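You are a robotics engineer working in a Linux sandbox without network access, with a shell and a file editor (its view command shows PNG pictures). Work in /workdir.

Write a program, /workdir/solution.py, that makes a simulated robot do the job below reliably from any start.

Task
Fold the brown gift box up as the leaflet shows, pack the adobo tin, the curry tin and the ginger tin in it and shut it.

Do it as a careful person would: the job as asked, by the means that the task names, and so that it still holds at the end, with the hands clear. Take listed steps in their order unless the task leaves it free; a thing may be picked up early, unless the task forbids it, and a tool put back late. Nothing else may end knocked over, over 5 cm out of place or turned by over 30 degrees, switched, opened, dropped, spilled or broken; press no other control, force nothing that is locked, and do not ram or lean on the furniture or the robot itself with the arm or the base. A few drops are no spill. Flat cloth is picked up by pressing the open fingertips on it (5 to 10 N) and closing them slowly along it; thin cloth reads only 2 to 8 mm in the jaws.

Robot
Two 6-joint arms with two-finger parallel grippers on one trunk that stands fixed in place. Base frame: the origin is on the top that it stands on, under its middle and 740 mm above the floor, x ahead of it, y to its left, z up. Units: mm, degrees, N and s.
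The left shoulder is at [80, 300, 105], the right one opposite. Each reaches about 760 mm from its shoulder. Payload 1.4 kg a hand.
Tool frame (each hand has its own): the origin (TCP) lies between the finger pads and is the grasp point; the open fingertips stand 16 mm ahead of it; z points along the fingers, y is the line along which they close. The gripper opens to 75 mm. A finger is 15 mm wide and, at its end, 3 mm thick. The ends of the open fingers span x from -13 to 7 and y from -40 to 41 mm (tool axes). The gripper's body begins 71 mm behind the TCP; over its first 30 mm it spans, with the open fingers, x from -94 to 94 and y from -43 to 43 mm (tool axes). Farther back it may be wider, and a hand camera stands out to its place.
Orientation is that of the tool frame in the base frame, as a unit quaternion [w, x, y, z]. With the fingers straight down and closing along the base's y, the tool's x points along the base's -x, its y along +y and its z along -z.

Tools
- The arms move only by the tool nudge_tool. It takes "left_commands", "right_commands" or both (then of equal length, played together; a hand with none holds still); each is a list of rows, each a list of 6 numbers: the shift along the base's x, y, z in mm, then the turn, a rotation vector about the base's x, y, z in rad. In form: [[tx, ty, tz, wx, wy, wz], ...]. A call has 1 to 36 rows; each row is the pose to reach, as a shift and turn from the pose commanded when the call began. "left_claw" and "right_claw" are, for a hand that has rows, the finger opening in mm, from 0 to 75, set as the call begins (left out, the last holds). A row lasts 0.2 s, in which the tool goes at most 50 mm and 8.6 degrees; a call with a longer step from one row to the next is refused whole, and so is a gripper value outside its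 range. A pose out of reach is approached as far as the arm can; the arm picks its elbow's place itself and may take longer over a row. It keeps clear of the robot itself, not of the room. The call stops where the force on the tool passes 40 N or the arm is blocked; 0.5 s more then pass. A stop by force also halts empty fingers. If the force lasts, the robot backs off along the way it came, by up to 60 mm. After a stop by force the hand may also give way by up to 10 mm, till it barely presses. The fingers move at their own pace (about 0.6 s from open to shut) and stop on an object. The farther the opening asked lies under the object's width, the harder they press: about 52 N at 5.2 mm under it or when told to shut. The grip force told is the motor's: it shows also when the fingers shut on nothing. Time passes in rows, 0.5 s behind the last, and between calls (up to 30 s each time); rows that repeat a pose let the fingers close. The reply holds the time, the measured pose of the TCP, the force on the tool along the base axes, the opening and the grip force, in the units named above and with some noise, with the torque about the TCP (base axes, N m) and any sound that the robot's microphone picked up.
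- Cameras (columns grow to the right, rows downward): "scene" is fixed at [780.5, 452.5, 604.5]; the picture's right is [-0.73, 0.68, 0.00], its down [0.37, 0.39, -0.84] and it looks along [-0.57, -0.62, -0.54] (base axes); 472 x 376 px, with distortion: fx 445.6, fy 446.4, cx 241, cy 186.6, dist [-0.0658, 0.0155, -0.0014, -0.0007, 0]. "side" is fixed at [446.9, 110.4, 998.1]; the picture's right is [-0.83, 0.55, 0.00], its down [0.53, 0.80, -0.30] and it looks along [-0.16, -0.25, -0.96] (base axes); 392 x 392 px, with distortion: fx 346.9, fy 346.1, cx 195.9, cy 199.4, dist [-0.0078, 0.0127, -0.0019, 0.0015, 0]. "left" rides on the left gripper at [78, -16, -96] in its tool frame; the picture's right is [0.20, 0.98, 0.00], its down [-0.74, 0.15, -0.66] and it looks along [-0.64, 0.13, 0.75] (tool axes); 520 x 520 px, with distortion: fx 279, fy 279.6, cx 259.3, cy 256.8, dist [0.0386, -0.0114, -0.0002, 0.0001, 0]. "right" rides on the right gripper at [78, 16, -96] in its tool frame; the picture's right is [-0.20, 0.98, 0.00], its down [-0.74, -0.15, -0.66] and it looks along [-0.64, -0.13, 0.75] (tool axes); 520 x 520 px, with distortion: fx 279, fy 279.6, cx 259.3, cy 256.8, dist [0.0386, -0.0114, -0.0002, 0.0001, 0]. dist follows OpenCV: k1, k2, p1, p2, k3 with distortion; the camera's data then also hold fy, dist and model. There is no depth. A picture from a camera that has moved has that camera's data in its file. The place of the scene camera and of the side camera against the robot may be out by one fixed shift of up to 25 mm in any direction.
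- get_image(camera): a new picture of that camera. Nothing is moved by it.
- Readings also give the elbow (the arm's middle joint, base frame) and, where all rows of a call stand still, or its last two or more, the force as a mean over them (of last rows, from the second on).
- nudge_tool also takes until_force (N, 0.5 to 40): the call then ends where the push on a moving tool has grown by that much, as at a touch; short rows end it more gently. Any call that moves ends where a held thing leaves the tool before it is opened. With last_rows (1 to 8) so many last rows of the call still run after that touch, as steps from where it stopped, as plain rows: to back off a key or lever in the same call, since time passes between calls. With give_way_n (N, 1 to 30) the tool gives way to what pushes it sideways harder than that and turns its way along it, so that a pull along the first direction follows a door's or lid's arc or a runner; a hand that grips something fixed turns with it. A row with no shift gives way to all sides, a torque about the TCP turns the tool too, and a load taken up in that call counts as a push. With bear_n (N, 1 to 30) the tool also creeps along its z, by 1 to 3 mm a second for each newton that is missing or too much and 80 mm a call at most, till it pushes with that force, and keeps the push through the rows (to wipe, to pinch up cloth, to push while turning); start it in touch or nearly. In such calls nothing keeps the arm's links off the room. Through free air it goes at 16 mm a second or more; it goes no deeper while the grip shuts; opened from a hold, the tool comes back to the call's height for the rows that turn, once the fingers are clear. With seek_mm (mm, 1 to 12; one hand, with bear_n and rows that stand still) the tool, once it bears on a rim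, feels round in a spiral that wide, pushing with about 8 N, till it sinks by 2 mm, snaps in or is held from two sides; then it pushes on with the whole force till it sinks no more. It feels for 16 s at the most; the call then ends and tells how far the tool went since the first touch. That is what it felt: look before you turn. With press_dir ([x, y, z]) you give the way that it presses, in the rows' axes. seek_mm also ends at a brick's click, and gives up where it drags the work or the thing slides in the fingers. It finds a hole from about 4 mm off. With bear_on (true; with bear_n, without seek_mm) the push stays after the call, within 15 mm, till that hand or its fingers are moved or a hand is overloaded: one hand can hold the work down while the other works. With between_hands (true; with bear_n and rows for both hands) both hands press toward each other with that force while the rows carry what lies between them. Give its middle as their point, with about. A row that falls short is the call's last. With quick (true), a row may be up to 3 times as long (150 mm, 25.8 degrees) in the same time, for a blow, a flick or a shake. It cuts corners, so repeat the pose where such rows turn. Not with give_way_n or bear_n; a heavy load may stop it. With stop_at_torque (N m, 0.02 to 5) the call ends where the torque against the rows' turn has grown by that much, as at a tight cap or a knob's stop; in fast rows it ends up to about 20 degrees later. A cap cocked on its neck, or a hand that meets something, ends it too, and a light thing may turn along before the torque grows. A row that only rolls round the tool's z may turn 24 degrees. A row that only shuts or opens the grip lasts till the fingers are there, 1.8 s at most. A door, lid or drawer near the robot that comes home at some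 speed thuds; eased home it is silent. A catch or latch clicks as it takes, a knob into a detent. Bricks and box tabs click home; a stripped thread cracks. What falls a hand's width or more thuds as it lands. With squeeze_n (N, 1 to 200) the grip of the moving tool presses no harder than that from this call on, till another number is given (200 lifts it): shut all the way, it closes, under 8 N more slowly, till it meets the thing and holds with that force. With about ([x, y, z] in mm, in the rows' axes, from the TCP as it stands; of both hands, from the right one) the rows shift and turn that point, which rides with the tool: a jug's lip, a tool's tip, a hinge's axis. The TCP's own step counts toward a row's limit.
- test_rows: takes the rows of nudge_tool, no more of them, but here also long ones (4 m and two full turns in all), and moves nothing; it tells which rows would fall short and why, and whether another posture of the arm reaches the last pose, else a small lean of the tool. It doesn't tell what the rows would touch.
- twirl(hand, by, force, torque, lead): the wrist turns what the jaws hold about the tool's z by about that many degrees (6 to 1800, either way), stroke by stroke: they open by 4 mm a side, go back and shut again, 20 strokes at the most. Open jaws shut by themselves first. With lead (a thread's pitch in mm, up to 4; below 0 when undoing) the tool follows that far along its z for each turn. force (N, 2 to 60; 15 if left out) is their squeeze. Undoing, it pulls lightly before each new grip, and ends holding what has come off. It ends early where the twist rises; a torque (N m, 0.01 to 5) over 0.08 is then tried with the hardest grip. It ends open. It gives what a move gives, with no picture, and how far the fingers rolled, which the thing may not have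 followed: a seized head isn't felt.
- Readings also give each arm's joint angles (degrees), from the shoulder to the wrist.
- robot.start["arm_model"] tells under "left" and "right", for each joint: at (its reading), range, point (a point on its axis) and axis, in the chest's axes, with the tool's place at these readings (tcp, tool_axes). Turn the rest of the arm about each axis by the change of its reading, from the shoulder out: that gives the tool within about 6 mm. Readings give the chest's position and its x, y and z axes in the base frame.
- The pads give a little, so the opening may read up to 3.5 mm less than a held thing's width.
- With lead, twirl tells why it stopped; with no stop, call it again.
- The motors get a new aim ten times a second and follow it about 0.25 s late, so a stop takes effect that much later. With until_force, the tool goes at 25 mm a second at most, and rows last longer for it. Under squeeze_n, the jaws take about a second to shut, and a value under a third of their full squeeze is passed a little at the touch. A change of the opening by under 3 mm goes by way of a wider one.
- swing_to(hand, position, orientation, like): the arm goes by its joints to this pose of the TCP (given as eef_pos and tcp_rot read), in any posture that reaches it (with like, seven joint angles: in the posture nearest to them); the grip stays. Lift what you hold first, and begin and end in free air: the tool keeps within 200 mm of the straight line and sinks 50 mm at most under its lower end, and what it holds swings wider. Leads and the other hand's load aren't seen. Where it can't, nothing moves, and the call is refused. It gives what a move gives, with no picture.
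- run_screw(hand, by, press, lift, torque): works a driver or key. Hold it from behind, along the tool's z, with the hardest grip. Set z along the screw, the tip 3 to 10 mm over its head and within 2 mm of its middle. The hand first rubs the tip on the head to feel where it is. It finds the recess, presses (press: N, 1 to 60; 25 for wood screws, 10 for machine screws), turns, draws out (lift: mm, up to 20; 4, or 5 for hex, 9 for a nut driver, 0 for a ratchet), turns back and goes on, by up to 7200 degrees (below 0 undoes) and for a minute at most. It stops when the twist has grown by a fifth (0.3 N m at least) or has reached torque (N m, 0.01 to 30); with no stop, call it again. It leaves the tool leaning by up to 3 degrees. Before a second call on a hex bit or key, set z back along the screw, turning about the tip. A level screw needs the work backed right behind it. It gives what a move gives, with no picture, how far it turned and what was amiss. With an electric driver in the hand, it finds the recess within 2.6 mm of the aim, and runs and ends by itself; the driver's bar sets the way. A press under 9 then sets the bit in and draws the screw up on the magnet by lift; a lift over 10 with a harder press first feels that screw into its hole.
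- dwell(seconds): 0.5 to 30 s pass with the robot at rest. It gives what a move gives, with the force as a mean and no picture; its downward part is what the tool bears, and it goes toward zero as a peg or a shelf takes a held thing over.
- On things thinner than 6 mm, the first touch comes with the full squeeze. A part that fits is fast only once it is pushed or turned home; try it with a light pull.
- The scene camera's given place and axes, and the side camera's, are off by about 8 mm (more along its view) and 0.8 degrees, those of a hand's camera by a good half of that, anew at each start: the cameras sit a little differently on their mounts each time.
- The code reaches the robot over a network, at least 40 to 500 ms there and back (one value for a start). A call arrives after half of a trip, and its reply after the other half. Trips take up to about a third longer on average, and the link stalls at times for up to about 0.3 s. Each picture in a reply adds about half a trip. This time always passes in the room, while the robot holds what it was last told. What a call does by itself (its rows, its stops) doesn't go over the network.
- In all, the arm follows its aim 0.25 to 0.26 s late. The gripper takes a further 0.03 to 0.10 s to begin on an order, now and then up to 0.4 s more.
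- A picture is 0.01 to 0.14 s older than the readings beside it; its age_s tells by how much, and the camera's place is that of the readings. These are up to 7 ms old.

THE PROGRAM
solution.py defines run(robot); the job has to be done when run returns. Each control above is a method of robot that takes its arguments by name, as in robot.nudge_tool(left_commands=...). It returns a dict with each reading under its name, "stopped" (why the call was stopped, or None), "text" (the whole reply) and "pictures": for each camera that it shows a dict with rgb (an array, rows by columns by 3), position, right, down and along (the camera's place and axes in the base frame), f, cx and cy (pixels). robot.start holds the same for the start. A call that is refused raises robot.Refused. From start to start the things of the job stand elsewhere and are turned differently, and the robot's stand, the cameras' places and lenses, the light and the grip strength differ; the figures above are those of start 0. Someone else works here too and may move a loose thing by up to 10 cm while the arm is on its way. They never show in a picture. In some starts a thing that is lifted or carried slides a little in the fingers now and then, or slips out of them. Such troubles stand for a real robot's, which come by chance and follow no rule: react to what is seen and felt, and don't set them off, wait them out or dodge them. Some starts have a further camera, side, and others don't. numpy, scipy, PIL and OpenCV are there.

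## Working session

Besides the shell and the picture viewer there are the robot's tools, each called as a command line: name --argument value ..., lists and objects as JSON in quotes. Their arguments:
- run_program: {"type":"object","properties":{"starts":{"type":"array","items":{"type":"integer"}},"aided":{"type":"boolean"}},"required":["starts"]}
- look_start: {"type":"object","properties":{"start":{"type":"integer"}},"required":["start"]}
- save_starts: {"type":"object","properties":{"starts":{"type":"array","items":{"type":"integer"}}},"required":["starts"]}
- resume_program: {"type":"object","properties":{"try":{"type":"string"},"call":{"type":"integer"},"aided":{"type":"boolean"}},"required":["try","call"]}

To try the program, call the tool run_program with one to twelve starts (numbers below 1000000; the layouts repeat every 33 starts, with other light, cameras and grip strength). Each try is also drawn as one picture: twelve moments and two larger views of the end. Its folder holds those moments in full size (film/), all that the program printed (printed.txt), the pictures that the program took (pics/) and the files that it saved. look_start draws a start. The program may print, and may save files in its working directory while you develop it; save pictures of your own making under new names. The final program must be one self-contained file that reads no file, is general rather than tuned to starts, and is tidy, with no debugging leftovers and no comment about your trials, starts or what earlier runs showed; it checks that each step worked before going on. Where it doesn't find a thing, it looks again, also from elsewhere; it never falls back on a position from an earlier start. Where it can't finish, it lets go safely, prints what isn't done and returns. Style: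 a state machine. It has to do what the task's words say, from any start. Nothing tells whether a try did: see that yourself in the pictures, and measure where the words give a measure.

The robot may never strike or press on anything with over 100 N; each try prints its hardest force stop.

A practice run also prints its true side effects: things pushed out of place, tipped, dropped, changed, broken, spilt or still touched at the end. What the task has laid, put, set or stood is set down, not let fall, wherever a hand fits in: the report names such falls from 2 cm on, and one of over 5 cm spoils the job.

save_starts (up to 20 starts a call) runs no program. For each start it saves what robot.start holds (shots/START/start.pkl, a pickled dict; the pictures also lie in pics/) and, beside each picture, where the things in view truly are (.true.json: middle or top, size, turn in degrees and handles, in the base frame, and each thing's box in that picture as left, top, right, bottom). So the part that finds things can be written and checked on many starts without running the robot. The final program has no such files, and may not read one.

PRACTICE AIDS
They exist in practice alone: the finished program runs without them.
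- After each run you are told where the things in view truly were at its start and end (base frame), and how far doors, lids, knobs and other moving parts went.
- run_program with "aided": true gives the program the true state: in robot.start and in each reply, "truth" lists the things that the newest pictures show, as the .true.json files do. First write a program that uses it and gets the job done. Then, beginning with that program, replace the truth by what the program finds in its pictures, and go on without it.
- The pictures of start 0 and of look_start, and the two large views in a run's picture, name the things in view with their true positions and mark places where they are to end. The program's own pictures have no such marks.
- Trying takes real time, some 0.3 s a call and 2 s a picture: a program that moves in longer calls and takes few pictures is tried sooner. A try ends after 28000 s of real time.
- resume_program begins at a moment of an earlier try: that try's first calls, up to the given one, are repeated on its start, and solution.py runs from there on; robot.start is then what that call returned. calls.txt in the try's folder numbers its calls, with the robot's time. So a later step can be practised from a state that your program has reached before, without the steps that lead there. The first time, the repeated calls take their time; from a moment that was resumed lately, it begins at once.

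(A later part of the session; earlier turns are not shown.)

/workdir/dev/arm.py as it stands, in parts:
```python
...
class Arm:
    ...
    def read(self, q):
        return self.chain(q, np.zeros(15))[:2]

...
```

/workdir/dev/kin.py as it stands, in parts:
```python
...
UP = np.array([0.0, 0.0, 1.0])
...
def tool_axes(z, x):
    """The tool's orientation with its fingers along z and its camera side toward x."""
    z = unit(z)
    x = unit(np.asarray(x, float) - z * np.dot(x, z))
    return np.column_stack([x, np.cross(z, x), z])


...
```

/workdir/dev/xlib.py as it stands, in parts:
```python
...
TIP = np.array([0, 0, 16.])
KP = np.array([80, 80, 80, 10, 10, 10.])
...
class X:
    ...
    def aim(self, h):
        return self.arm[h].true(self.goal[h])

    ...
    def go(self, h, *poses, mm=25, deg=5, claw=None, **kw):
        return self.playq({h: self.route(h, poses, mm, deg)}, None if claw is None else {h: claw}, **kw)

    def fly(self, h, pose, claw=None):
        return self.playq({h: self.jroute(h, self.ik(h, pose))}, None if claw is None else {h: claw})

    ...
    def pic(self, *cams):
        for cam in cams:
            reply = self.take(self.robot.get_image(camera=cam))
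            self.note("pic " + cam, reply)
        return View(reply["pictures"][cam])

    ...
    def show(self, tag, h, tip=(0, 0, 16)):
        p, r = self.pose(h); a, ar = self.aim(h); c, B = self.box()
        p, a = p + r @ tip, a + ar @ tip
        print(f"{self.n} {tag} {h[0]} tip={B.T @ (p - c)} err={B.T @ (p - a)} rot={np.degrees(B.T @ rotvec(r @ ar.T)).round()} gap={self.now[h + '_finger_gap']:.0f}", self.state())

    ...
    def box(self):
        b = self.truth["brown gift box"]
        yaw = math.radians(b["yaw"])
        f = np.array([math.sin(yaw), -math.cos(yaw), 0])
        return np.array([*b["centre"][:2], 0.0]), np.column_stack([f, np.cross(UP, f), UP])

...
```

```bash
cd /workdir; cat dev/xlib.py; cat dev/p1.py; cat dev/e12.py
```

```text
import pickle
np.set_printoptions(suppress=True, precision=1, linewidth=200)
HANDS = ("left", "right")
TIP = np.array([0, 0, 16.])
KP = np.array([80, 80, 80, 10, 10, 10.])
FOOT = {"left": np.array([60, 300, 0.]), "right": np.array([60, -300, 0.])}
def radial(h, p): return unit((p - FOOT[h]) * [1, 1, 0])
BAND = np.array([0.35, 1.05, 0.85, 0.75, 0.7, 0.75])
CAL = {'right': [1.47, -0.12, 1.0, 2.63, 3.02, -1.03, 18.63, 2.54, -1.07, -0.46, -0.63, 0.93, 0.42, -2.54, 0.0], 'left': [-0.44, 0.39, 0.34, 1.38, 0.18, 0.33, 6.51, -1.42, -1.58, 0.35, -0.65, -0.71, 0.08, -1.63, -0.0]}


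def blend(a, b, t):
    return a[0] + (b[0] - a[0]) * t, Rotation.from_rotvec(rotvec(b[1] @ a[1].T) * t).as_matrix() @ a[1]


class Unreachable(Exception):
    pass


class X:
    def __init__(self, robot, state=None, model=None):
        self.robot = robot
        self.now = robot.start
        self.model = model or robot.start["arm_model"]
        self.arm = {h: Arm(self.model[h], np.array([0, 0, 105.])) for h in HANDS}
        for h in HANDS:
            self.arm[h].error = np.array(CAL[h])
        self.truth, self.log, self.n = {}, [], 0
        self.take(robot.start)
        self.sent = {h: self.q(h) for h in HANDS}
        self.goal = {h: self.q(h) for h in HANDS}
        self.lead = {h: np.zeros(6) for h in HANDS}
        self.push = {h: np.zeros(3) for h in HANDS}
        if state:
            self.sent, self.goal, self.lead, self.push = ({h: np.array(v) for h, v in d.items()} for d in state[:4])
            self.n = state[4]
            self.truth = state[5] if len(state) > 5 else {}

    def take(self, reply):
        if "left_eef_pos" in reply:
            self.now = reply
        for t in reply.get("truth", []) or []:
            self.truth[t["name"].replace("brown gift box ", "")] = t
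        return reply

    def q(self, h):
        return np.array(self.now[h + "_joint angles"], float)[Arm.JOINTS]

    def pose(self, h):
        return self.arm[h].true(self.q(h))

    def aim(self, h):
        return self.arm[h].true(self.goal[h])

    def force(self, h):
        return np.array(self.now[h + "_wrist_force"], float)

    def send(self, cmds, claws=None, **kw):
        n = max(len(c) for c in cmds.values())
        for i in range(0, n, 36):
            args, ends = dict(kw), {}
            for h, c in cmds.items():
                c = np.array((list(c) + [c[-1]] * n)[i:min(n, i + 36)])
                p0, r0 = self.arm[h].read(self.sent[h])
                p, r = self.arm[h].read(c)
                args[h + "_commands"] = np.c_[p - p0, Rotation.from_matrix(r @ r0.T).as_rotvec()].tolist()
                ends[h] = c[-1]
                if claws and h in claws and i == 0:
                    args[h + "_claw"] = claws[h]
            reply = self.take(self.robot.nudge_tool(**args))
            self.sent.update(ends)
            extra = [l for l in reply["text"].split("\n") if any(w in l for w in ("short", "sound", "click", "thud", "heard", "micro"))]
            if extra: print("   !!", self.n + 1, [e[-110:] for e in extra])
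            if reply["stopped"]:
                print("STOPPED", self.n + 1, reply["stopped"])
                for h in cmds:
                    self.sent[h] = self.goal[h] = self.q(h); self.lead[h] = np.zeros(6); self.push[h] = np.zeros(3)
            self.note("nudge", reply)
            if reply["stopped"]:
                break
        return reply

    def note(self, kind, reply):
        self.n += 1
        self.log.append({"kind": kind, "n": self.n, "state": [{h: v.tolist() for h, v in d.items()} for d in (self.sent, self.goal, self.lead, self.push)] + [self.n, dict(self.truth)],
                         "reply": {k: v for k, v in reply.items() if k != "pictures"}})

    def bend(self, h, q, force):
        if not np.any(force):
            return np.zeros(6)
        p, r = self.arm[h].true(q + np.vstack([np.zeros(6), np.eye(6) * 0.01]))
        tip = p + r @ TIP
        return np.degrees((tip[1:] - tip[0]) / 1000 / math.radians(0.01) @ force / KP)

    def playq(self, paths, claws=None, hold=2, comp=3, **kw):
        cmds = {}
        for h, qs in paths.items():
            lead, last, out = self.lead[h], self.goal[h] + self.bend(h, self.goal[h], self.push[h]), []
            for q in qs:
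                self.goal[h], self.push[h] = q[:6], (q[6:] if len(q) > 6 else self.push[h])
                q = self.goal[h] + self.bend(h, self.goal[h], self.push[h])
                lead = np.clip(lead + comp * (q - last), np.minimum(-BAND, lead), np.maximum(BAND, lead))
                last = q
                out.append(q + lead)
            cmds[h] = out + out[-1:] * hold
            self.lead[h] = lead
        return self.send(cmds, claws, **kw)

    def ik(self, h, pose):
        q, room = self.arm[h].solve(np.array(pose[0], float), pose[1])
        if room < 3:
            raise Unreachable(f"{h} {pose[0]} z={pose[1][:, 2]} q={q} room={room:.1f}")
        return q

    def route(self, h, poses, mm=25, deg=5):
        out, a, fa = [], self.aim(h), self.push[h]
        for b in poses:
            fb = np.array(b[2], float) if len(b) > 2 else np.zeros(3)
            b = (np.array(b[0], float), b[1])
            n = max(1, math.ceil(np.linalg.norm(b[0] - a[0]) / mm), math.ceil(np.degrees(np.linalg.norm(rotvec(b[1] @ a[1].T))) / deg), math.ceil(np.linalg.norm(fb - fa) / 2))
            out += [np.r_[self.ik(h, blend(a, b, (i + 1) / n)), fa + (fb - fa) * (i + 1) / n] for i in range(n)]
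            a, fa = b, fb
        return out

    def jroute(self, h, qb):
        qa, n = self.goal[h], 1
        while True:
            qs = qa + (qb - qa) * np.linspace(0, 1, n + 1)[:, None]
            p, r = self.arm[h].true(qs)
            if np.linalg.norm(np.diff(p, axis=0), axis=1).max() < 30 and Rotation.from_matrix(r[1:] @ r[:-1].transpose(0, 2, 1)).magnitude().max() < 0.085:
                return list(qs[1:])
            n += 1 + n // 4

    def go(self, h, *poses, mm=25, deg=5, claw=None, **kw):
        return self.playq({h: self.route(h, poses, mm, deg)}, None if claw is None else {h: claw}, **kw)

    def fly(self, h, pose, claw=None):
        return self.playq({h: self.jroute(h, self.ik(h, pose))}, None if claw is None else {h: claw})

    def both(self, left, right, mm=25, deg=5, claws=None, **kw):
        return self.playq({"left": self.route("left", left, mm, deg), "right": self.route("right", right, mm, deg)}, claws, **kw)

    def by(self, h, d, **kw):
        p, r = self.aim(h)
        return self.go(h, (p + np.array(d, float), r), **kw)

    def claw(self, h, gap, rows=4, **kw):
        return self.playq({h: [self.goal[h]] * rows}, {h: gap}, **kw)

    def settle(self, h, times=1):
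        for _ in range(times):
            q = self.q(h); e = self.goal[h] - q; lead = self.sent[h] - q
            cmd = np.where(abs(e) < 0.12, self.sent[h], np.where(e * lead > 0.5 * BAND * abs(e), self.sent[h] + e, self.goal[h] + np.sign(e) * BAND * 0.9))
            self.lead[h] = cmd - self.goal[h]
            self.send({h: [cmd] * 3})

    def pic(self, *cams):
        for cam in cams:
            reply = self.take(self.robot.get_image(camera=cam))
            self.note("pic " + cam, reply)
        return View(reply["pictures"][cam])

    def save(self):
        pickle.dump({"log": self.log, "model": self.model, "start": {k: v for k, v in self.robot.start.items() if k != "pictures"}}, open("log.pkl", "wb"))

    def show(self, tag, h, tip=(0, 0, 16)):
        p, r = self.pose(h); a, ar = self.aim(h); c, B = self.box()
        p, a = p + r @ tip, a + ar @ tip
        print(f"{self.n} {tag} {h[0]} tip={B.T @ (p - c)} err={B.T @ (p - a)} rot={np.degrees(B.T @ rotvec(r @ ar.T)).round()} gap={self.now[h + '_finger_gap']:.0f}", self.state())

    def state(self):
        b = self.truth["brown gift box"]
        short = lambda k: "".join(w[0] for w in k.split())
        return f"box {b['centre'][0]:.0f},{b['centre'][1]:.0f},{b['centre'][2]:.0f} y{b['yaw']:.0f} t{b['tilt']} " + " ".join(f"{short(k)}={t['now']:.0f}" for k, t in sorted(self.truth.items()) if "now" in t and abs(t["now"]) > 0.5)

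    def box(self):
        b = self.truth["brown gift box"]
        yaw = math.radians(b["yaw"])
        f = np.array([math.sin(yaw), -math.cos(yaw), 0])
        return np.array([*b["centre"][:2], 0.0]), np.column_stack([f, np.cross(UP, f), UP])

    def P(self, f, u, z):
        c, B = self.box()
        return c + B @ [f, u, z]


def run(robot):
    x = X(robot, *RESUME) if "RESUME" in globals() else X(robot)
    try:
        main(x)
    except Unreachable as e:
        print("UNREACHABLE", e)
    finally:
        x.save()


def hold(x, h, f, u, lean=0.4, force=15, toward=None):
    p = x.P(f, u, 3); rad = radial(h, p); R = tool_axes(-UP + lean * (rad if toward is None else toward), -rad); p = p - R @ TIP
    x.fly(h, (p + UP * 90, R), claw=0); x.go(h, (p + UP * 12, R)); x.go(h, (p, R), (p, R, -UP * force), mm=6)

cosd = lambda a: math.cos(math.radians(a)); sind = lambda a: math.sin(math.radians(a))
def tipat(p, R, F=(0, 0, 0), tip=TIP): return p - R @ tip, R, np.array(F, float)
def drag(x, h, loc, d, z=-8, mm=20):
    R = tool_axes(-UP, [-1, 0, 0]); p = x.P(*loc, 0) - R @ TIP
    x.fly(h, (p + UP * 40, R), claw=0); x.go(h, (p + UP * 8, R)); x.go(h, (p + UP * z, R), mm=6)
    x.go(h, (p + UP * z + d, R), mm=mm); x.by(h, [0, 0, 50]); x.pic("side")
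def S(x, tag, h, cams=("side", "scene")): x.pic(*cams); x.show(tag, h)

def raise_front(x, h, U):
    c, B = x.box(); f, u = B[:, 0], B[:, 1]
    R = tool_axes(-UP, -u)
    T = lambda a, z, F=(0, 0, 0): tipat(c + B @ [a, U, z], R, B @ F)
    x.fly(h, T(142, 50), claw=0); x.go(h, T(142, -22), mm=12); S(x, "below", h, (h,))
    x.go(h, T(132, -22, (-3, 0, 0)), mm=6)
    x.go(h, *[T(68 + 64 * cosd(a), 64 * sind(a) - 22, (-3, 0, 1.5)) for a in (15, 30, 45, 60)], mm=10); S(x, "60", h)
    x.go(h, T(70, 40, (-3, 0, 0)), T(50, 40, (-4, 0, -1)), mm=8); S(x, "120", h)
    x.go(h, T(125, 45), T(130, 90), mm=15); S(x, "off", h)

def grip_front(x, h, U):
    c, B = x.box(); f, u = B[:, 0], B[:, 1]
    R = tool_axes(-UP, -u)
    T = lambda a, z, F=(0, 0, 0): tipat(c + B @ [a, U, z], R, B @ F)
    x.go(h, T(85, 90), claw=75); x.go(h, T(85, 30), mm=15); x.go(h, T(64, 30), mm=6, claw=0, hold=4); S(x, "grip", h)

def stand(x, h, U):
    c, B = x.box(); f, u = B[:, 0], B[:, 1]
    def T(th, Nz):
        w = max(90, th + 15); d = B @ [cosd(w), 0, sind(w)]
        p = c + B @ [-64 + 128 * cosd(th), U, 2 + 128 * sind(th)] + 28 * d
        Fh = (2.3 * th + Nz * 128 * cosd(th)) / (128 * max(0.5, sind(th))) if Nz else 0
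        return tipat(p, tool_axes(-d, -u), B @ [-Fh, 0, -Nz])
    x.go(h, *[T(th, max(0, (th - 40) / 7)) for th in range(10, 91, 10)], mm=12); S(x, "90", h)
    x.go(h, *[T(th, 7) for th in (100, 110, 120)], mm=10); S(x, "120", h)
    x.go(h, *[T(th, max(0, (th - 70) / 7)) for th in range(110, -1, -10)], mm=12); S(x, "down", h)

def main(x):
    x.pic("side")
    drag(x, "right", (0, -20), np.array([95, 0, 0]))
    x.fly("right", (np.array([420, -330, 100.]), tool_axes(-UP, [-1, 0, 0])))
    hold(x, "left", -15, 45, force=20, lean=0.9); x.pic("side"); print(x.state())
    raise_front(x, "right", -50)
    grip_front(x, "right", -40)
    x.by("left", [0, 0, 0]); x.by("left", [0, 60, 120]); x.fly("left", (np.array([330, 380, 150.]), tool_axes([0.3, 0, -1], [-1, 0, 0])))
    stand(x, "right", -40)
```

```bash
cd /workdir; cat dev/kin.py dev/cam.py dev/arm.py dev/base.py; cat dev/mk.sh dev/rs.sh dev/mont.py
```

```text
import math
import numpy as np
from scipy.spatial.transform import Rotation

UP = np.array([0.0, 0.0, 1.0])


def unit(v):
    v = np.asarray(v, float)
    return v / np.linalg.norm(v)


def rot(axis, degrees):
    return Rotation.from_rotvec(unit(axis) * math.radians(degrees)).as_matrix()


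def rotvec(matrix):
    return Rotation.from_matrix(matrix).as_rotvec()


def quat_matrix(q):
    return Rotation.from_quat([q[1], q[2], q[3], q[0]]).as_matrix()


def matrix_quat(matrix):
    x, y, z, w = Rotation.from_matrix(matrix).as_quat()
    return [float(w), float(x), float(y), float(z)]


def tool_axes(z, x):
    """The tool's orientation with its fingers along z and its camera side toward x."""
    z = unit(z)
    x = unit(np.asarray(x, float) - z * np.dot(x, z))
    return np.column_stack([x, np.cross(z, x), z])


class Chain:
    """One arm's kinematics, from the robot's own model."""
    JOINTS = (0, 1, 3, 4, 5, 6)

    def __init__(self, model, chest):
        self.at = np.array([model["at"][i] for i in self.JOINTS], float)
        self.range = np.array([model["range"][i] for i in self.JOINTS], float)
        self.point = np.array([model["point"][i] for i in self.JOINTS], float) + chest
        self.axis = np.array([unit(model["axis"][i]) for i in self.JOINTS])
        self.tcp = np.array(model["tcp"], float) + chest
        self.tool = Rotation.from_matrix(np.array(model["tool_axes"], float).T).as_matrix()

    def forward(self, q):
        turn, shift = np.eye(3), np.zeros(3)
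        points, axes = [], []
        for i in range(6):
            points.append(turn @ self.point[i] + shift)
            axes.append(turn @ self.axis[i])
            step = rot(axes[-1], q[i] - self.at[i])
            turn, shift = step @ turn, step @ (shift - points[-1]) + points[-1]
        return turn @ self.tcp + shift, turn @ self.tool, np.array(points), np.array(axes)

    def inverse(self, p, r, q=None):
        q = (self.at if q is None else np.array(q, float)).copy()
        for _ in range(60):
            fp, fr, points, axes = self.forward(q)
            error = np.r_[p - fp, 200 * rotvec(r @ fr.T)]
            if np.linalg.norm(error) < 0.05:
                break
            jac = np.vstack([np.cross(axes, fp - points).T, 200 * axes.T])
            step = np.degrees(np.linalg.solve(jac.T @ jac + 20 * np.eye(6), jac.T @ error))
            q = np.clip(q + step * min(1, 20 / max(1e-9, abs(step).max())), *self.range.T)
        return q, float(np.linalg.norm(error))
import cv2


class View:
    """A picture with its camera model."""

    def __init__(self, picture):
        self.rgb = np.ascontiguousarray(picture["rgb"])
        self.place = np.array(picture["position"], float)
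        axes = np.column_stack([picture["right"], picture["down"], picture["along"]])
        self.axes = Rotation.from_matrix(axes).as_matrix()
        self.matrix = np.array([[picture["f"], 0, picture["cx"]],
                                [0, picture.get("fy", picture["f"]), picture["cy"]], [0, 0, 1.0]])
        self.dist = np.array(picture.get("dist", np.zeros(5)), float)

    def project(self, points):
        local = (np.asarray(points, float) - self.place) @ self.axes
        depth = np.maximum(local[..., 2], 1.0)
        x, y = local[..., 0] / depth, local[..., 1] / depth
        r2 = np.minimum(x * x + y * y, 2.5)
        k1, k2, p1, p2, k3 = self.dist
        gain = 1 + r2 * (k1 + r2 * (k2 + r2 * k3))
        xd = x * gain + 2 * p1 * x * y + p2 * (r2 + 2 * x * x)
        yd = y * gain + 2 * p2 * x * y + p1 * (r2 + 2 * y * y)
        return np.stack([self.matrix[0, 0] * xd + self.matrix[0, 2], self.matrix[1, 1] * yd + self.matrix[1, 2]], -1)

    def rays(self, pixels):
        flat = cv2.undistortPoints(np.asarray(pixels, float).reshape(-1, 1, 2), self.matrix, self.dist)[:, 0]
        return np.column_stack([flat, np.ones(len(flat))]) @ self.axes.T

    def on_plane(self, pixels, z):
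        rays = self.rays(pixels)
        return self.place + rays * ((z - self.place[2]) / rays[:, 2])[:, None]


def turn_about(index, radians):
    """Rotations about a coordinate axis, one for each angle."""
    radians = np.asarray(radians, float)
    out = np.zeros(radians.shape + (3, 3))
    a, b = (index + 1) % 3, (index + 2) % 3
    out[..., index, index] = 1
    out[..., a, a] = out[..., b, b] = np.cos(radians)
    out[..., b, a] = np.sin(radians)
    out[..., a, b] = -out[..., b, a]
    return out


class Arm:
    """Closed-form kinematics of one arm, as it is read and, with the calibration, as it truly stands."""
    JOINTS = [0, 1, 3, 4, 5, 6]
    STRAIGHT = np.array([0, 0, 90, 0, 90, 0.0])
    TOOL = np.array([[0, 0, 1], [0, 1, 0], [-1, 0, 0.0]])

    def __init__(self, model, chest):
        at = np.array(model["at"], float)[self.JOINTS]
        self.limits = np.array(model["range"], float)[self.JOINTS]
        points = np.vstack([np.array(model["point"], float)[self.JOINTS], model["tcp"]]) + chest
        axes = np.array(model["axis"], float)[self.JOINTS]
        for i in range(6):
            step = rot(axes[i], self.STRAIGHT[i] - at[i])
            points[i:] = (points[i:] - points[i]) @ step.T + points[i]
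            axes[i:] = axes[i:] @ step.T
        self.sign = np.sign(axes[range(6), [2, 1, 1, 1, 2, 0]])
        self.foot = points[0] * [1, 1, 0]
        flat = (points - self.foot) * [1, 0, 1]
        wrist = np.array([flat[4, 0], 0, flat[5, 2]])
        self.shoulder = flat[1]
        self.links = np.array([flat[2] - flat[1], flat[3] - flat[2], wrist - flat[3], flat[6] - wrist])
        self.error = np.zeros(15)

    def chain(self, q, error=None):
        """The tool's place and axes, and the shoulder, elbow, forearm end and wrist, for joint readings q."""
        error = self.error if error is None else error
        a = np.radians((np.asarray(q, float) + error[:6] - self.STRAIGHT) * self.sign)
        frame = turn_about(0, math.radians(error[9])) @ turn_about(1, math.radians(error[10])) @ turn_about(2, a[..., 0])
        points = [self.foot + error[6:9] + frame @ self.shoulder]
        for i in range(3):
            frame = frame @ turn_about(1, a[..., i + 1])
            points.append(points[-1] + frame @ self.links[i])
        frame = frame @ turn_about(2, a[..., 4]) @ turn_about(0, a[..., 5])
        axes = frame @ self.TOOL
        return points[-1] + frame @ self.links[3] + axes @ error[11:14], axes, np.stack(points, -2)

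    def true(self, q):
        return self.chain(q)[:2]

    def read(self, q):
        return self.chain(q, np.zeros(15))[:2]

    def solve(self, place, axes, error=None):
        """Joint readings for a tool pose, and the room in degrees that they leave to the limits."""
        error = self.error if error is None else error
        lean = turn_about(0, math.radians(error[9])) @ turn_about(1, math.radians(error[10]))
        wrist = (place - axes @ (error[11:14] + self.TOOL.T @ self.links[3]) - self.foot - error[6:9]) @ lean
        yaw = np.arctan2(wrist[..., 1], wrist[..., 0])
        frame = turn_about(2, -yaw) @ lean.T @ axes @ self.TOOL.T
        side = np.arcsin(np.clip(frame[..., 1, 0], -1, 1))
        pitch = np.arctan2(-frame[..., 2, 0], frame[..., 0, 0])
        roll = np.arctan2(-frame[..., 1, 2], frame[..., 1, 1])
        pitch = np.where(pitch < -2, pitch + 2 * np.pi, pitch)
        upper, fore, last = self.links[:3, 0] + 1j * self.links[:3, 2]
        span = (np.hypot(wrist[..., 0], wrist[..., 1]) - self.shoulder[0] + 1j * (wrist[..., 2] - self.shoulder[2])
                - last * np.exp(-1j * pitch))
        cosine = (abs(span) ** 2 - abs(upper) ** 2 - abs(fore) ** 2) / (2 * abs(upper) * abs(fore))
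        elbow = np.arccos(np.clip(cosine, -1, 1)) + np.angle(fore / upper)
        lift = -np.angle(span / (upper + fore * np.exp(-1j * elbow)))
        a = np.stack([yaw, lift, elbow, pitch - lift - elbow, side, roll], -1)
        q = np.degrees(a) * self.sign + self.STRAIGHT - error[:6]
        room = np.minimum(q - self.limits[:, 0], self.limits[:, 1] - q).min(-1)
        return q, np.minimum(room, 200 * (0.97 - cosine))
import sys,os,pickle,json,glob
exec(open('/workdir/dev/kin.py').read()); exec(open('/workdir/dev/cam.py').read())
np.set_printoptions(suppress=True,precision=1,linewidth=160)
def shot(s): return pickle.load(open(f'/workdir/shots/{s}/start.pkl','rb'))
def truth(s):
    th={}
    for f in glob.glob(f'/workdir/shots/{s}/pics/*.true.json'):
        for t in json.load(open(f))['things']: th[t['name']]=t
    return th
from PIL import Image
def runpic(run,name):
    d=glob.glob(f'/workdir/runs/{run:03d}_*')[0]
    p=json.load(open(f'{d}/pics/{name}.json')); p['rgb']=np.array(Image.open(f'{d}/pics/{name}.png').convert('RGB')); return p
def runpics(run,cam):
    d=glob.glob(f'/workdir/runs/{run:03d}_*')[0]
    return sorted(os.path.basename(f)[:-4] for f in glob.glob(f'{d}/pics/*_{cam}.png'))
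def runlog(run): return pickle.load(open(glob.glob(f'/workdir/runs/{run:03d}_*')[0]+'/log.pkl','rb'))
def boxframe(x,y,yaw):
    a=np.radians(yaw); f=np.array([np.sin(a),-np.cos(a),0]); return np.array([x,y,0.]),np.column_stack([f,np.cross(UP,f),UP])
#!/bin/bash
cd /workdir; cat dev/kin.py dev/cam.py dev/arm.py dev/xlib.py "$@" > solution.py; python3 -c "import ast;ast.parse(open('solution.py').read())"
#!/bin/bash
# rs.sh RUN CALL files... : solution.py that resumes after that call
cd /workdir; r=$1; n=$2; shift 2; dev/mk.sh "$@"
python3 - $r $n <<'EOP'
import sys,glob,pickle
d=glob.glob(f'runs/{int(sys.argv[1]):03d}_*')[0]; L=pickle.load(open(d+'/log.pkl','rb')); n=int(sys.argv[2])
e=[e for e in L['log'] if e['n']==n][0]; assert 'pic' not in e['kind'],e['kind']
open('solution.py','a').write(f"\nRESUME = ({e['state']!r}, {L['model']!r})\n"); print(d,n,e['kind'])
EOP
import sys,glob,cv2,numpy as np,os
d=sys.argv[1]
if d=='last': d=sorted(glob.glob('/workdir/runs/*'))[-1]
elif not os.path.isdir(d): d=glob.glob(f'/workdir/runs/{int(d):03d}_*')[0]
cams=sys.argv[2].split(','); cols=int(sys.argv[3]); w=int(sys.argv[4])
lo,hi=(int(sys.argv[5]),int(sys.argv[6])) if len(sys.argv)>6 else (1,9999)
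crop=list(map(int,sys.argv[7:11])) if len(sys.argv)>10 else None
fs=[f for f in sorted(glob.glob(d+'/pics/*.png')) if os.path.basename(f)[:-4].split('_')[1] in cams and lo<=int(os.path.basename(f).split('_')[0])<=hi]
ims=[]
for f in fs:
    im=cv2.imread(f)
    if crop: im=im[crop[1]:crop[3],crop[0]:crop[2]]
    im=cv2.resize(im,(w,int(w*im.shape[0]/im.shape[1])),interpolation=cv2.INTER_CUBIC if w>im.shape[1] else cv2.INTER_AREA)
    cv2.putText(im,os.path.basename(f)[:-4],(4,16),0,.55,(0,0,255),2); ims.append(im)
h=max(i.shape[0] for i in ims)
ims=[np.pad(i,((0,h-i.shape[0]),(0,0),(0,0))) for i in ims]
while len(ims)%cols: ims.append(ims[0]*0)
cv2.imwrite('/workdir/tmp/a.png',np.vstack([np.hstack(ims[i:i+cols]) for i in range(0,len(ims),cols)]))
print(d,len(fs))
```

```bash
cd /workdir; ls runs/020_start24 runs/020_start24/pics runs/020_start24/film; cat runs/020_start24/printed.txt; python3 dev/mont.py last scene 3 520; ls start0 start0/pics
```

```text
runs/020_start24:
calls.txt
film
film.png
log.pkl
pics
printed.txt
solution.py

runs/020_start24/film:
00_20s.png
01_31s.png
02_43s.png
03_56s.png
04_63s.png
05_66s.png
06_69s.png
07_83s.png
08_88s.png
09_92s.png
10_99s.png
11_99s.png

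runs/020_start24/pics:
019_side.json
019_side.png
027_side.json
027_side.png
035_side.json
035_side.png
039_right.json
039_right.png
043_side.json
043_side.png
044_scene.json
044_scene.png
046_side.json
046_side.png
047_scene.json
047_scene.png
049_side.json
049_side.png
050_scene.json
050_scene.png
054_side.json
054_side.png
055_scene.json
055_scene.png
062_side.json
062_side.png
063_scene.json
063_scene.png
065_side.json
065_side.png
066_scene.json
066_scene.png
069_side.json
069_side.png
070_scene.json
070_scene.png
STOPPED 25 stopped in row 14 (left hand): the arm was blocked (hand on something outside); the commanded pose is now the measured one
box 358,-144,2 y95 t0 
29 below r tip=[141.7 -46.6 -31.4] err=[-0.3  3.4 -9.4] rot=[-1.  1. -0.] gap=0 box 358,-144,2 y95 t0 
33 60 r tip=[108.3 -38.9  24.1] err=[-19.8  -7.2  -9.4] rot=[-4.  5. -1.] gap=0 box 335,-149,2 y88 t0 fw=1
36 120 r tip=[ 53.2 -48.3  20.4] err=[-25.4 -10.6 -19.6] rot=[-3.  6. -2.] gap=0 box 335,-149,2 y88 t0 fw=1
39 off r tip=[155.4 -28.3  80.1] err=[-2.5 -0.3 -9.9] rot=[-2.  0. -0.] gap=0 box 335,-149,2 y88 t0 fw=1
STOPPED 42 stopped in row 2 (right hand): the force on the tool passed its limit at 40 N (the readings are from after the stop) (hand on the other arm); the commanded pose is now the measured one
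44 grip r tip=[ 85.3 -36.8  32.5] err=[0. 0. 0.] rot=[0. 0. 0.] gap=66 box 335,-149,2 y88 t0 fw=1
50 90 r tip=[-86.9 -35.8 167.1] err=[-15.7   4.2  10.1] rot=[3. 3. 0.] gap=66 box 335,-149,2 y88 t0 fw=1
53 120 r tip=[-154.8  -30.9  140.6] err=[-7.   9.1  8. ] rot=[3. 2. 0.] gap=66 box 335,-149,2 y88 t0 fw=1
56 down r tip=[ 66.7 -33.   51.2] err=[ 2.7  7.  21.2] rot=[ 3. -2. -0.] gap=66 box 335,-149,2 y88 t0 fw=1
/workdir/runs/020_start24 7
start0:
pics

start0/pics:
000_left.json
000_left.png
000_right.json
000_right.png
000_scene.json
000_scene.png
000_side.json
000_side.png
```

View /workdir/start0/pics/000_scene.png

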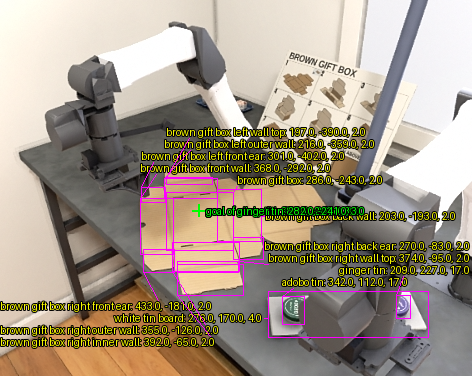

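View /workdir/runs/020_start24/film.png

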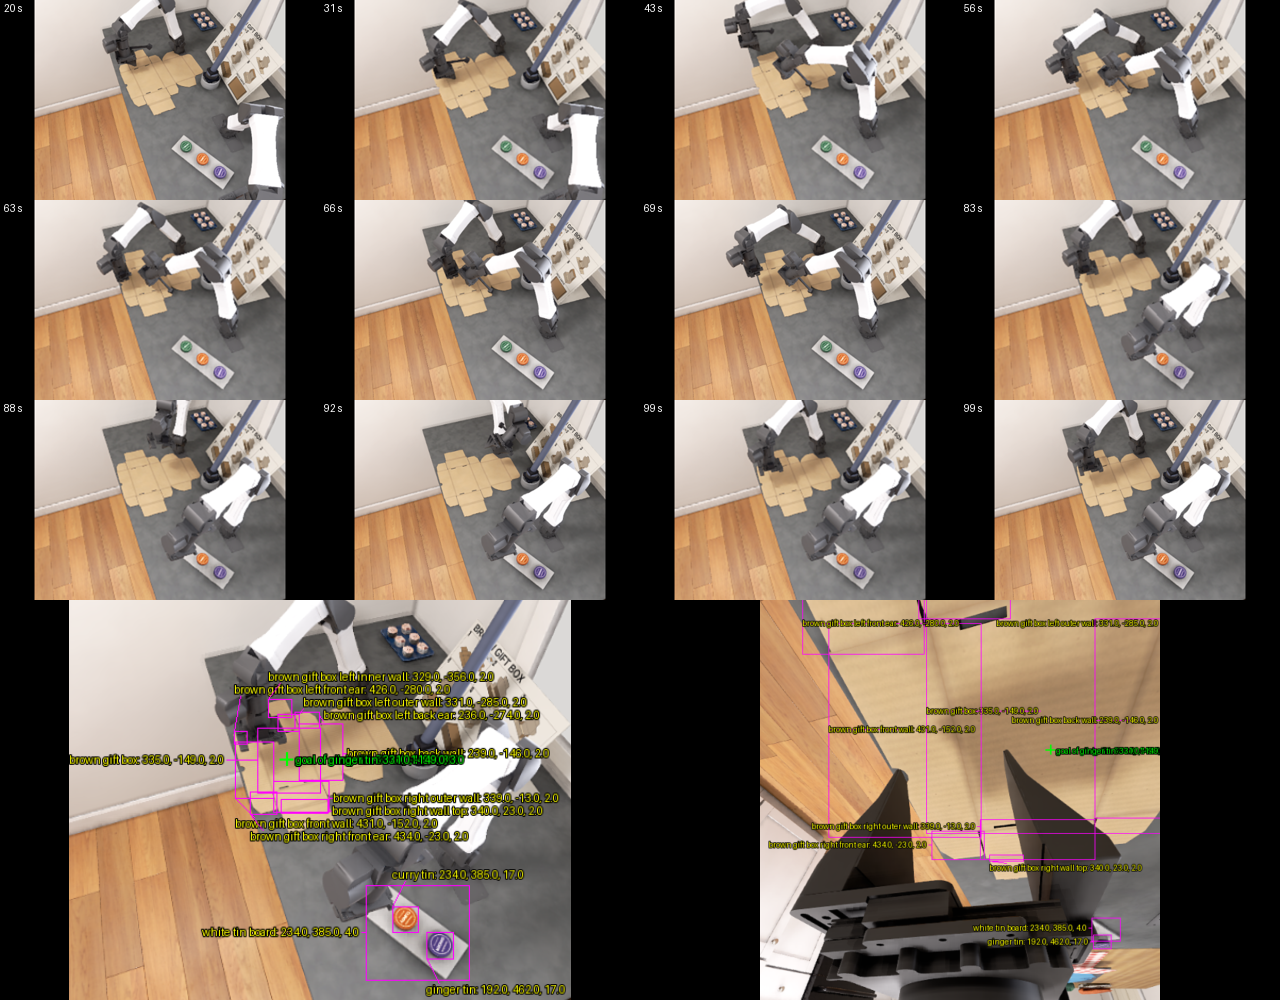

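View /workdir/tmp/a.png

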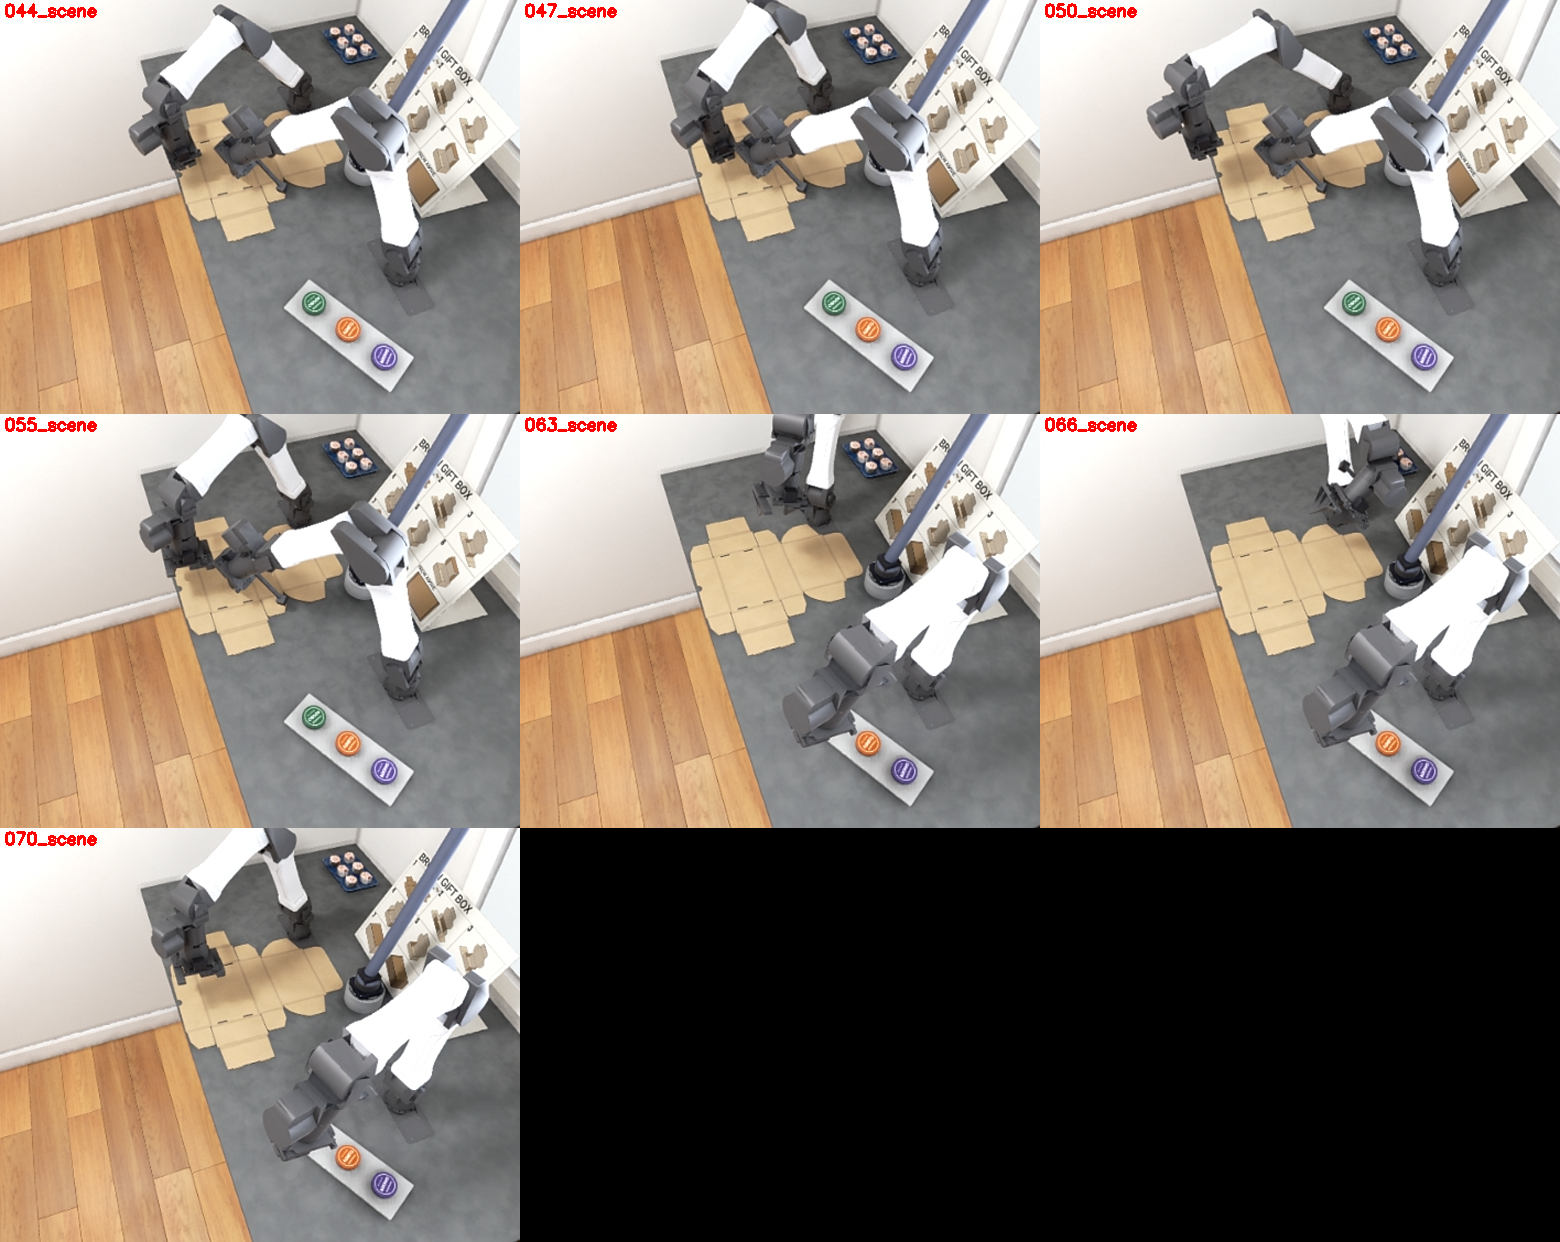

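```bash
cd /workdir
python3 - <<'E'
import re
s=open('dev/xlib.py').read()
s=s.replace('''        tip = p + r @ TIP
        return np.degrees((tip[1:] - tip[0]) / 1000 / math.radians(0.01) @ force / KP)''','''        tip = p + r @ TIP
        jac = np.c_[(tip[1:] - tip[0]) / 1000, Rotation.from_matrix(r[1:] @ r[0].T).as_rotvec()] / math.radians(0.01)
        return np.degrees(jac @ six(force) / KP)''')
s=s.replace('''class Unreachable''','''def six(f):
    return np.r_[f, np.zeros(6 - len(f))]


class Unreachable''')
s=s.replace("out, a, fa = [], self.aim(h), self.push[h]","out, a, fa = [], self.aim(h), six(self.push[h])")
s=s.replace("fb = np.array(b[2], float) if len(b) > 2 else np.zeros(3)","fb = six(b[2]) if len(b) > 2 else np.zeros(6)")
s=s.replace("math.ceil(np.linalg.norm(fb - fa) / 2))","math.ceil(np.linalg.norm((fb - fa)[:3]) / 3))")
open('dev/xlib.py','w').write(s)
E
cat > dev/p2.py <<'E'

cosd = lambda a: math.cos(math.radians(a)); sind = lambda a: math.sin(math.radians(a))
def at(p, R, F=(0, 0, 0), tip=TIP, M=(0, 0, 0)):
    F = np.array(F, float)
    return p - R @ tip, R, np.r_[F, np.cross(R @ (np.array(tip) - TIP), F) / 1000 + M]
def S(x, tag, h, cams=("side",)): x.pic(*cams); x.show(tag, h)

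def span(x, h, U, a, tilt, sq=8, N=15, side=-1, z0=3, pics=()):
    c, B = x.box(); f, u = B[:, 0], B[:, 1]
    def T(t, z, n, gap=75):
        R = tool_axes(-UP * cosd(t) + f * sind(t), side * u)
        s = -np.sign(R[:, 1] @ f)
        return at(c + B @ [64 - a, U, z], R, -UP * n, (0, s * (gap / 2), 16))
    x.fly(h, T(-2.5, 60, 0)[:2], claw=75); x.go(h, T(-2.5, 12, 0)); x.go(h, T(-2.5, z0, 0), T(-2.5, z0, N), mm=5)
    S(x, "press", h, ("side",) + pics)
    x.go(h, T(-2.5, z0, N, 72), claw=0, squeeze_n=sq, hold=1)
    x.go(h, T(tilt / 3, z0, N, 70), deg=7, hold=1); S(x, "third", h, ("side",) + pics)
    x.go(h, T(tilt, z0, N, 68), deg=7); S(x, "tilted", h, ("side",) + pics)
    x.go(h, T(tilt / 3, z0, N, 70), deg=7); 
    p = T(tilt / 3, 70, 0)
    x.go(h, T(tilt / 3, z0, 0, 75), p, claw=75); S(x, "off", h)
E
cat > dev/e13.py <<'E'

def main(x):
    x.pic("side")
    span(x, "right", -40, 7, 42, pics=("right",))
E
dev/rs.sh 18 13 dev/p2.py dev/e13.py
```

```text
runs/018_start24 13 nudge
```

resume_program --try "018_start24" --call 13 --aided true

```text
start 24: the program ran to its end; ended at 44 s after 16 calls; force stops 0; side effects: none; picture: runs/021_start24/film.png
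truly, at the start (base frame, mm): brown gift box middle [325.0, 6.0, 2.0], turned 112.0 degrees; adobo tin middle [277.0, 308.0, 17.0], turned 20.0 degrees; brown gift box inside top [321.0, 4.0, 3.0], turned 112.0 degrees; curry tin middle [234.0, 385.0, 17.0], turned 29.0 degrees; ginger tin middle [192.0, 462.0, 17.0], turned 38.0 degrees; brown gift box left inner wall middle [401.0, -187.0, 2.0], turned to 0.0 degrees (shut 90.0, open 0.0); brown gift box left wall top middle [388.0, -154.0, 2.0], turned to 0.0 degrees (shut 90.0, open 0.0); brown gift box left outer wall middle [375.0, -121.0, 2.0], turned to 0.0 degrees (shut 90.0, open 0.0); brown gift box left back ear middle [284.0, -149.0, 2.0], turned to 0.0 degrees (shut 90.0, open 0.0); brown gift box left front ear middle [461.0, -79.0, 2.0], turned to -0.0 degrees (shut 90.0, open 0.0); white tin board middle [234.0, 385.0, 4.0], turned 29.0 degrees; brown gift box left lid wing middle [189.0, -173.0, 2.0], turned to 0.0 degrees (shut 90.0, open 0.0); brown gift box back wall middle [235.0, -30.0, 2.0], turned to -0.0 degrees (shut 90.0, open 0.0); brown gift box front wall middle [414.0, 41.0, 2.0], turned to 0.0 degrees (shut 90.0, open 0.0); brown gift box lid middle [147.0, -65.0, 2.0], turned to -0.0 degrees (shut 90.0, open 0.0); brown gift box tuck flap middle [62.0, -99.0, 2.0], turned to -0.0 degrees (shut 90.0, open 0.0)
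truly, at the end (base frame, mm): brown gift box middle [310.0, -144.0, 2.0], turned 93.0 degrees; adobo tin middle [277.0, 308.0, 17.0], turned 20.0 degrees; brown gift box inside top [306.0, -145.0, 3.0], turned 93.0 degrees; curry tin middle [234.0, 385.0, 17.0], turned 29.0 degrees; ginger tin middle [192.0, 462.0, 17.0], turned 38.0 degrees; brown gift box front wall middle [406.0, -139.0, 2.0], turned to 0.0 degrees (shut 90.0, open 0.0); brown gift box left front ear middle [412.0, -267.0, 2.0], turned to 0.1 degrees (shut 90.0, open 0.0); brown gift box left outer wall middle [318.0, -280.0, 2.0], turned to 0.0 degrees (shut 90.0, open 0.0); brown gift box left wall top middle [320.0, -316.0, 2.0], turned to 0.0 degrees (shut 90.0, open 0.0); brown gift box right front ear middle [397.0, -10.0, 2.0], turned to 0.0 degrees (shut 90.0, open 0.0); brown gift box left inner wall middle [322.0, -351.0, 2.0], turned to 0.0 degrees (shut 90.0, open 0.0); brown gift box back wall middle [213.0, -150.0, 2.0], turned to -0.0 degrees (shut 90.0, open 0.0); brown gift box left back ear middle [222.0, -279.0, 2.0], turned to 0.1 degrees (shut 90.0, open 0.0); brown gift box right outer wall middle [301.0, -9.0, 2.0], turned to 0.1 degrees (shut 90.0, open 0.0); brown gift box right wall top middle [299.0, 27.0, 2.0], turned to -0.0 degrees (shut 90.0, open 0.0); white tin board middle [234.0, 385.0, 4.0], turned 29.0 degrees
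truly, parts that move: brown gift box left inner wall turns from 90 (shut) to 0 (open) degrees: 0 at the start, 0 to 0 on the way, 0 at the end; brown gift box left wall top turns from 90 (shut) to 0 (open) degrees: 0 at the start, 0 to 0 on the way, 0 at the end; brown gift box left outer wall turns from 90 (shut) to 0 (open) degrees: 0 at the start, 0 to 0.1 on the way, 0 at the end; brown gift box left back ear turns from 90 (shut) to 0 (open) degrees: 0 at the start, 0 to 0.1 on the way, 0.1 at the end; brown gift box left front ear turns from 90 (shut) to 0 (open) degrees: -0 at the start, -0 to 0.1 on the way, 0.1 at the end; brown gift box left lid wing turns from 90 (shut) to 0 (open) degrees: 0 at the start, 0 to 0.1 on the way, 0.1 at the end; brown gift box back wall turns from 90 (shut) to 0 (open) degrees: -0 at the start, -0 to -0 on the way, -0 at the end; brown gift box front wall turns from 90 (shut) to 0 (open) degrees: 0 at the start, -0.3 to 0.2 on the way, 0 at the end
19 press r tip=[ 92.2 -39.5   3.8] err=[-1.2  0.5  2.4] rot=[-0. -0.  0.] gap=74 box 312,-145,2 y94 t0 
23 third r tip=[ 90.6 -39.4   8. ] err=[ 1.6  0.5 -3.5] rot=[ 0. -0.  0.] gap=37 box 313,-145,2 y94 t0 
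26 tilted r tip=[ 70.8 -39.5   3.2] err=[-16.5  -0.2 -22.5] rot=[0. 5. 1.] gap=0 box 306,-146,2 y94 t0 
29 off r tip=[ 96.  -45.4  80.3] err=[ 0.9 -6.   1.2] rot=[-1. -0.  0.] gap=75 box 310,-144,2 y93 t0
```

```bash
cd /workdir; python3 dev/mont.py last right 3 520
```

```text
/workdir/runs/021_start24 3
```

View /workdir/tmp/a.png

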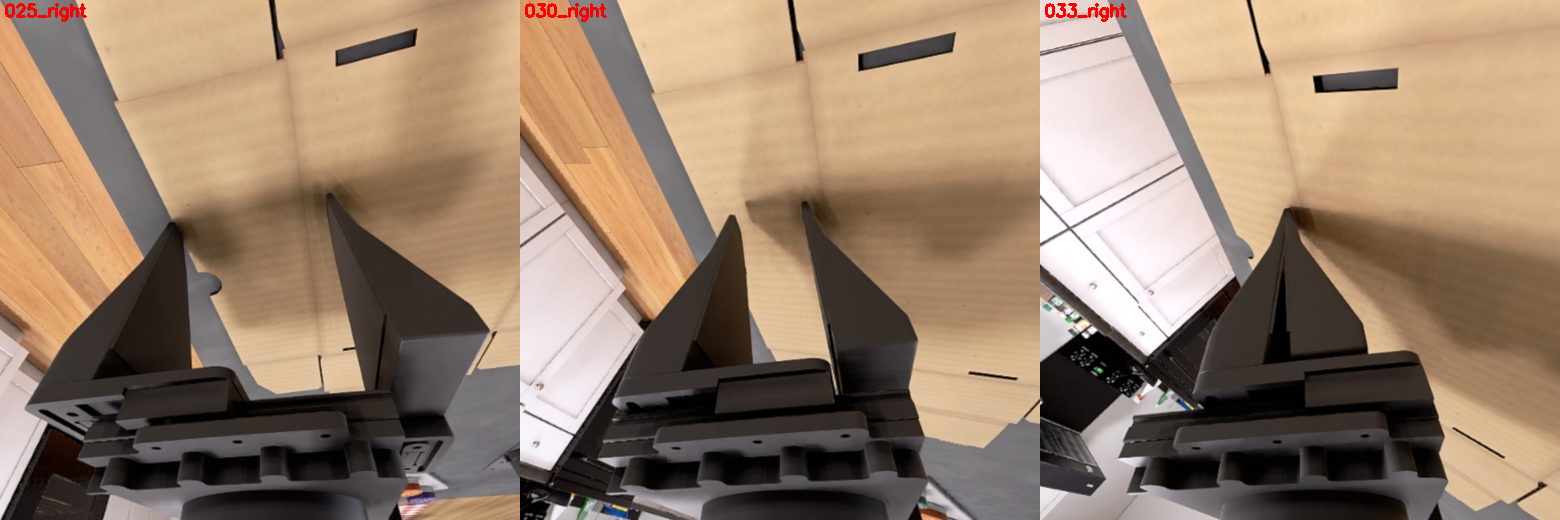

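```bash
cd /workdir; cat > dev/e13.py <<'E'

def main(x):
    x.pic("side"); h = "right"; U = -45; N = 12
    c, B = x.box(); f, u = B[:, 0], B[:, 1]
    def T(t, z, n, gap=75, a=1, share=0.0):
        R = tool_axes(-UP * cosd(t) + f * sind(t), -u)
        s = -np.sign(R[:, 1] @ f)
        p, R, F = at(c + B @ [64 - a, U, z], R, -UP * n, (0, s * (gap / 2), 16))
        F[3:] *= 1 - 2 * share
        return p, R, F
    x.fly(h, T(-3, 60, 0)[:2], claw=75); x.go(h, T(-3, 12, 0)); x.go(h, T(-3, 5, 0), T(-3, 5, N, share=.5), mm=5)
    S(x, "press", h, (h,))
    x.go(h, T(-3, 5, N, 66, share=.4), claw=0, squeeze_n=6, hold=3); S(x, "shut", h, (h,))
    x.go(h, T(-3, 5, N, 66, share=.1), hold=1); S(x, "shift", h, (h,))
    x.go(h, T(5, 5, N, 66), deg=7, hold=1); S(x, "5", h, (h,))
    x.go(h, T(20, 5, N, 66), deg=7); S(x, "20", h, (h,))
E
dev/rs.sh 18 13 dev/p2.py dev/e13.py
```

```text
runs/018_start24 13 nudge
```

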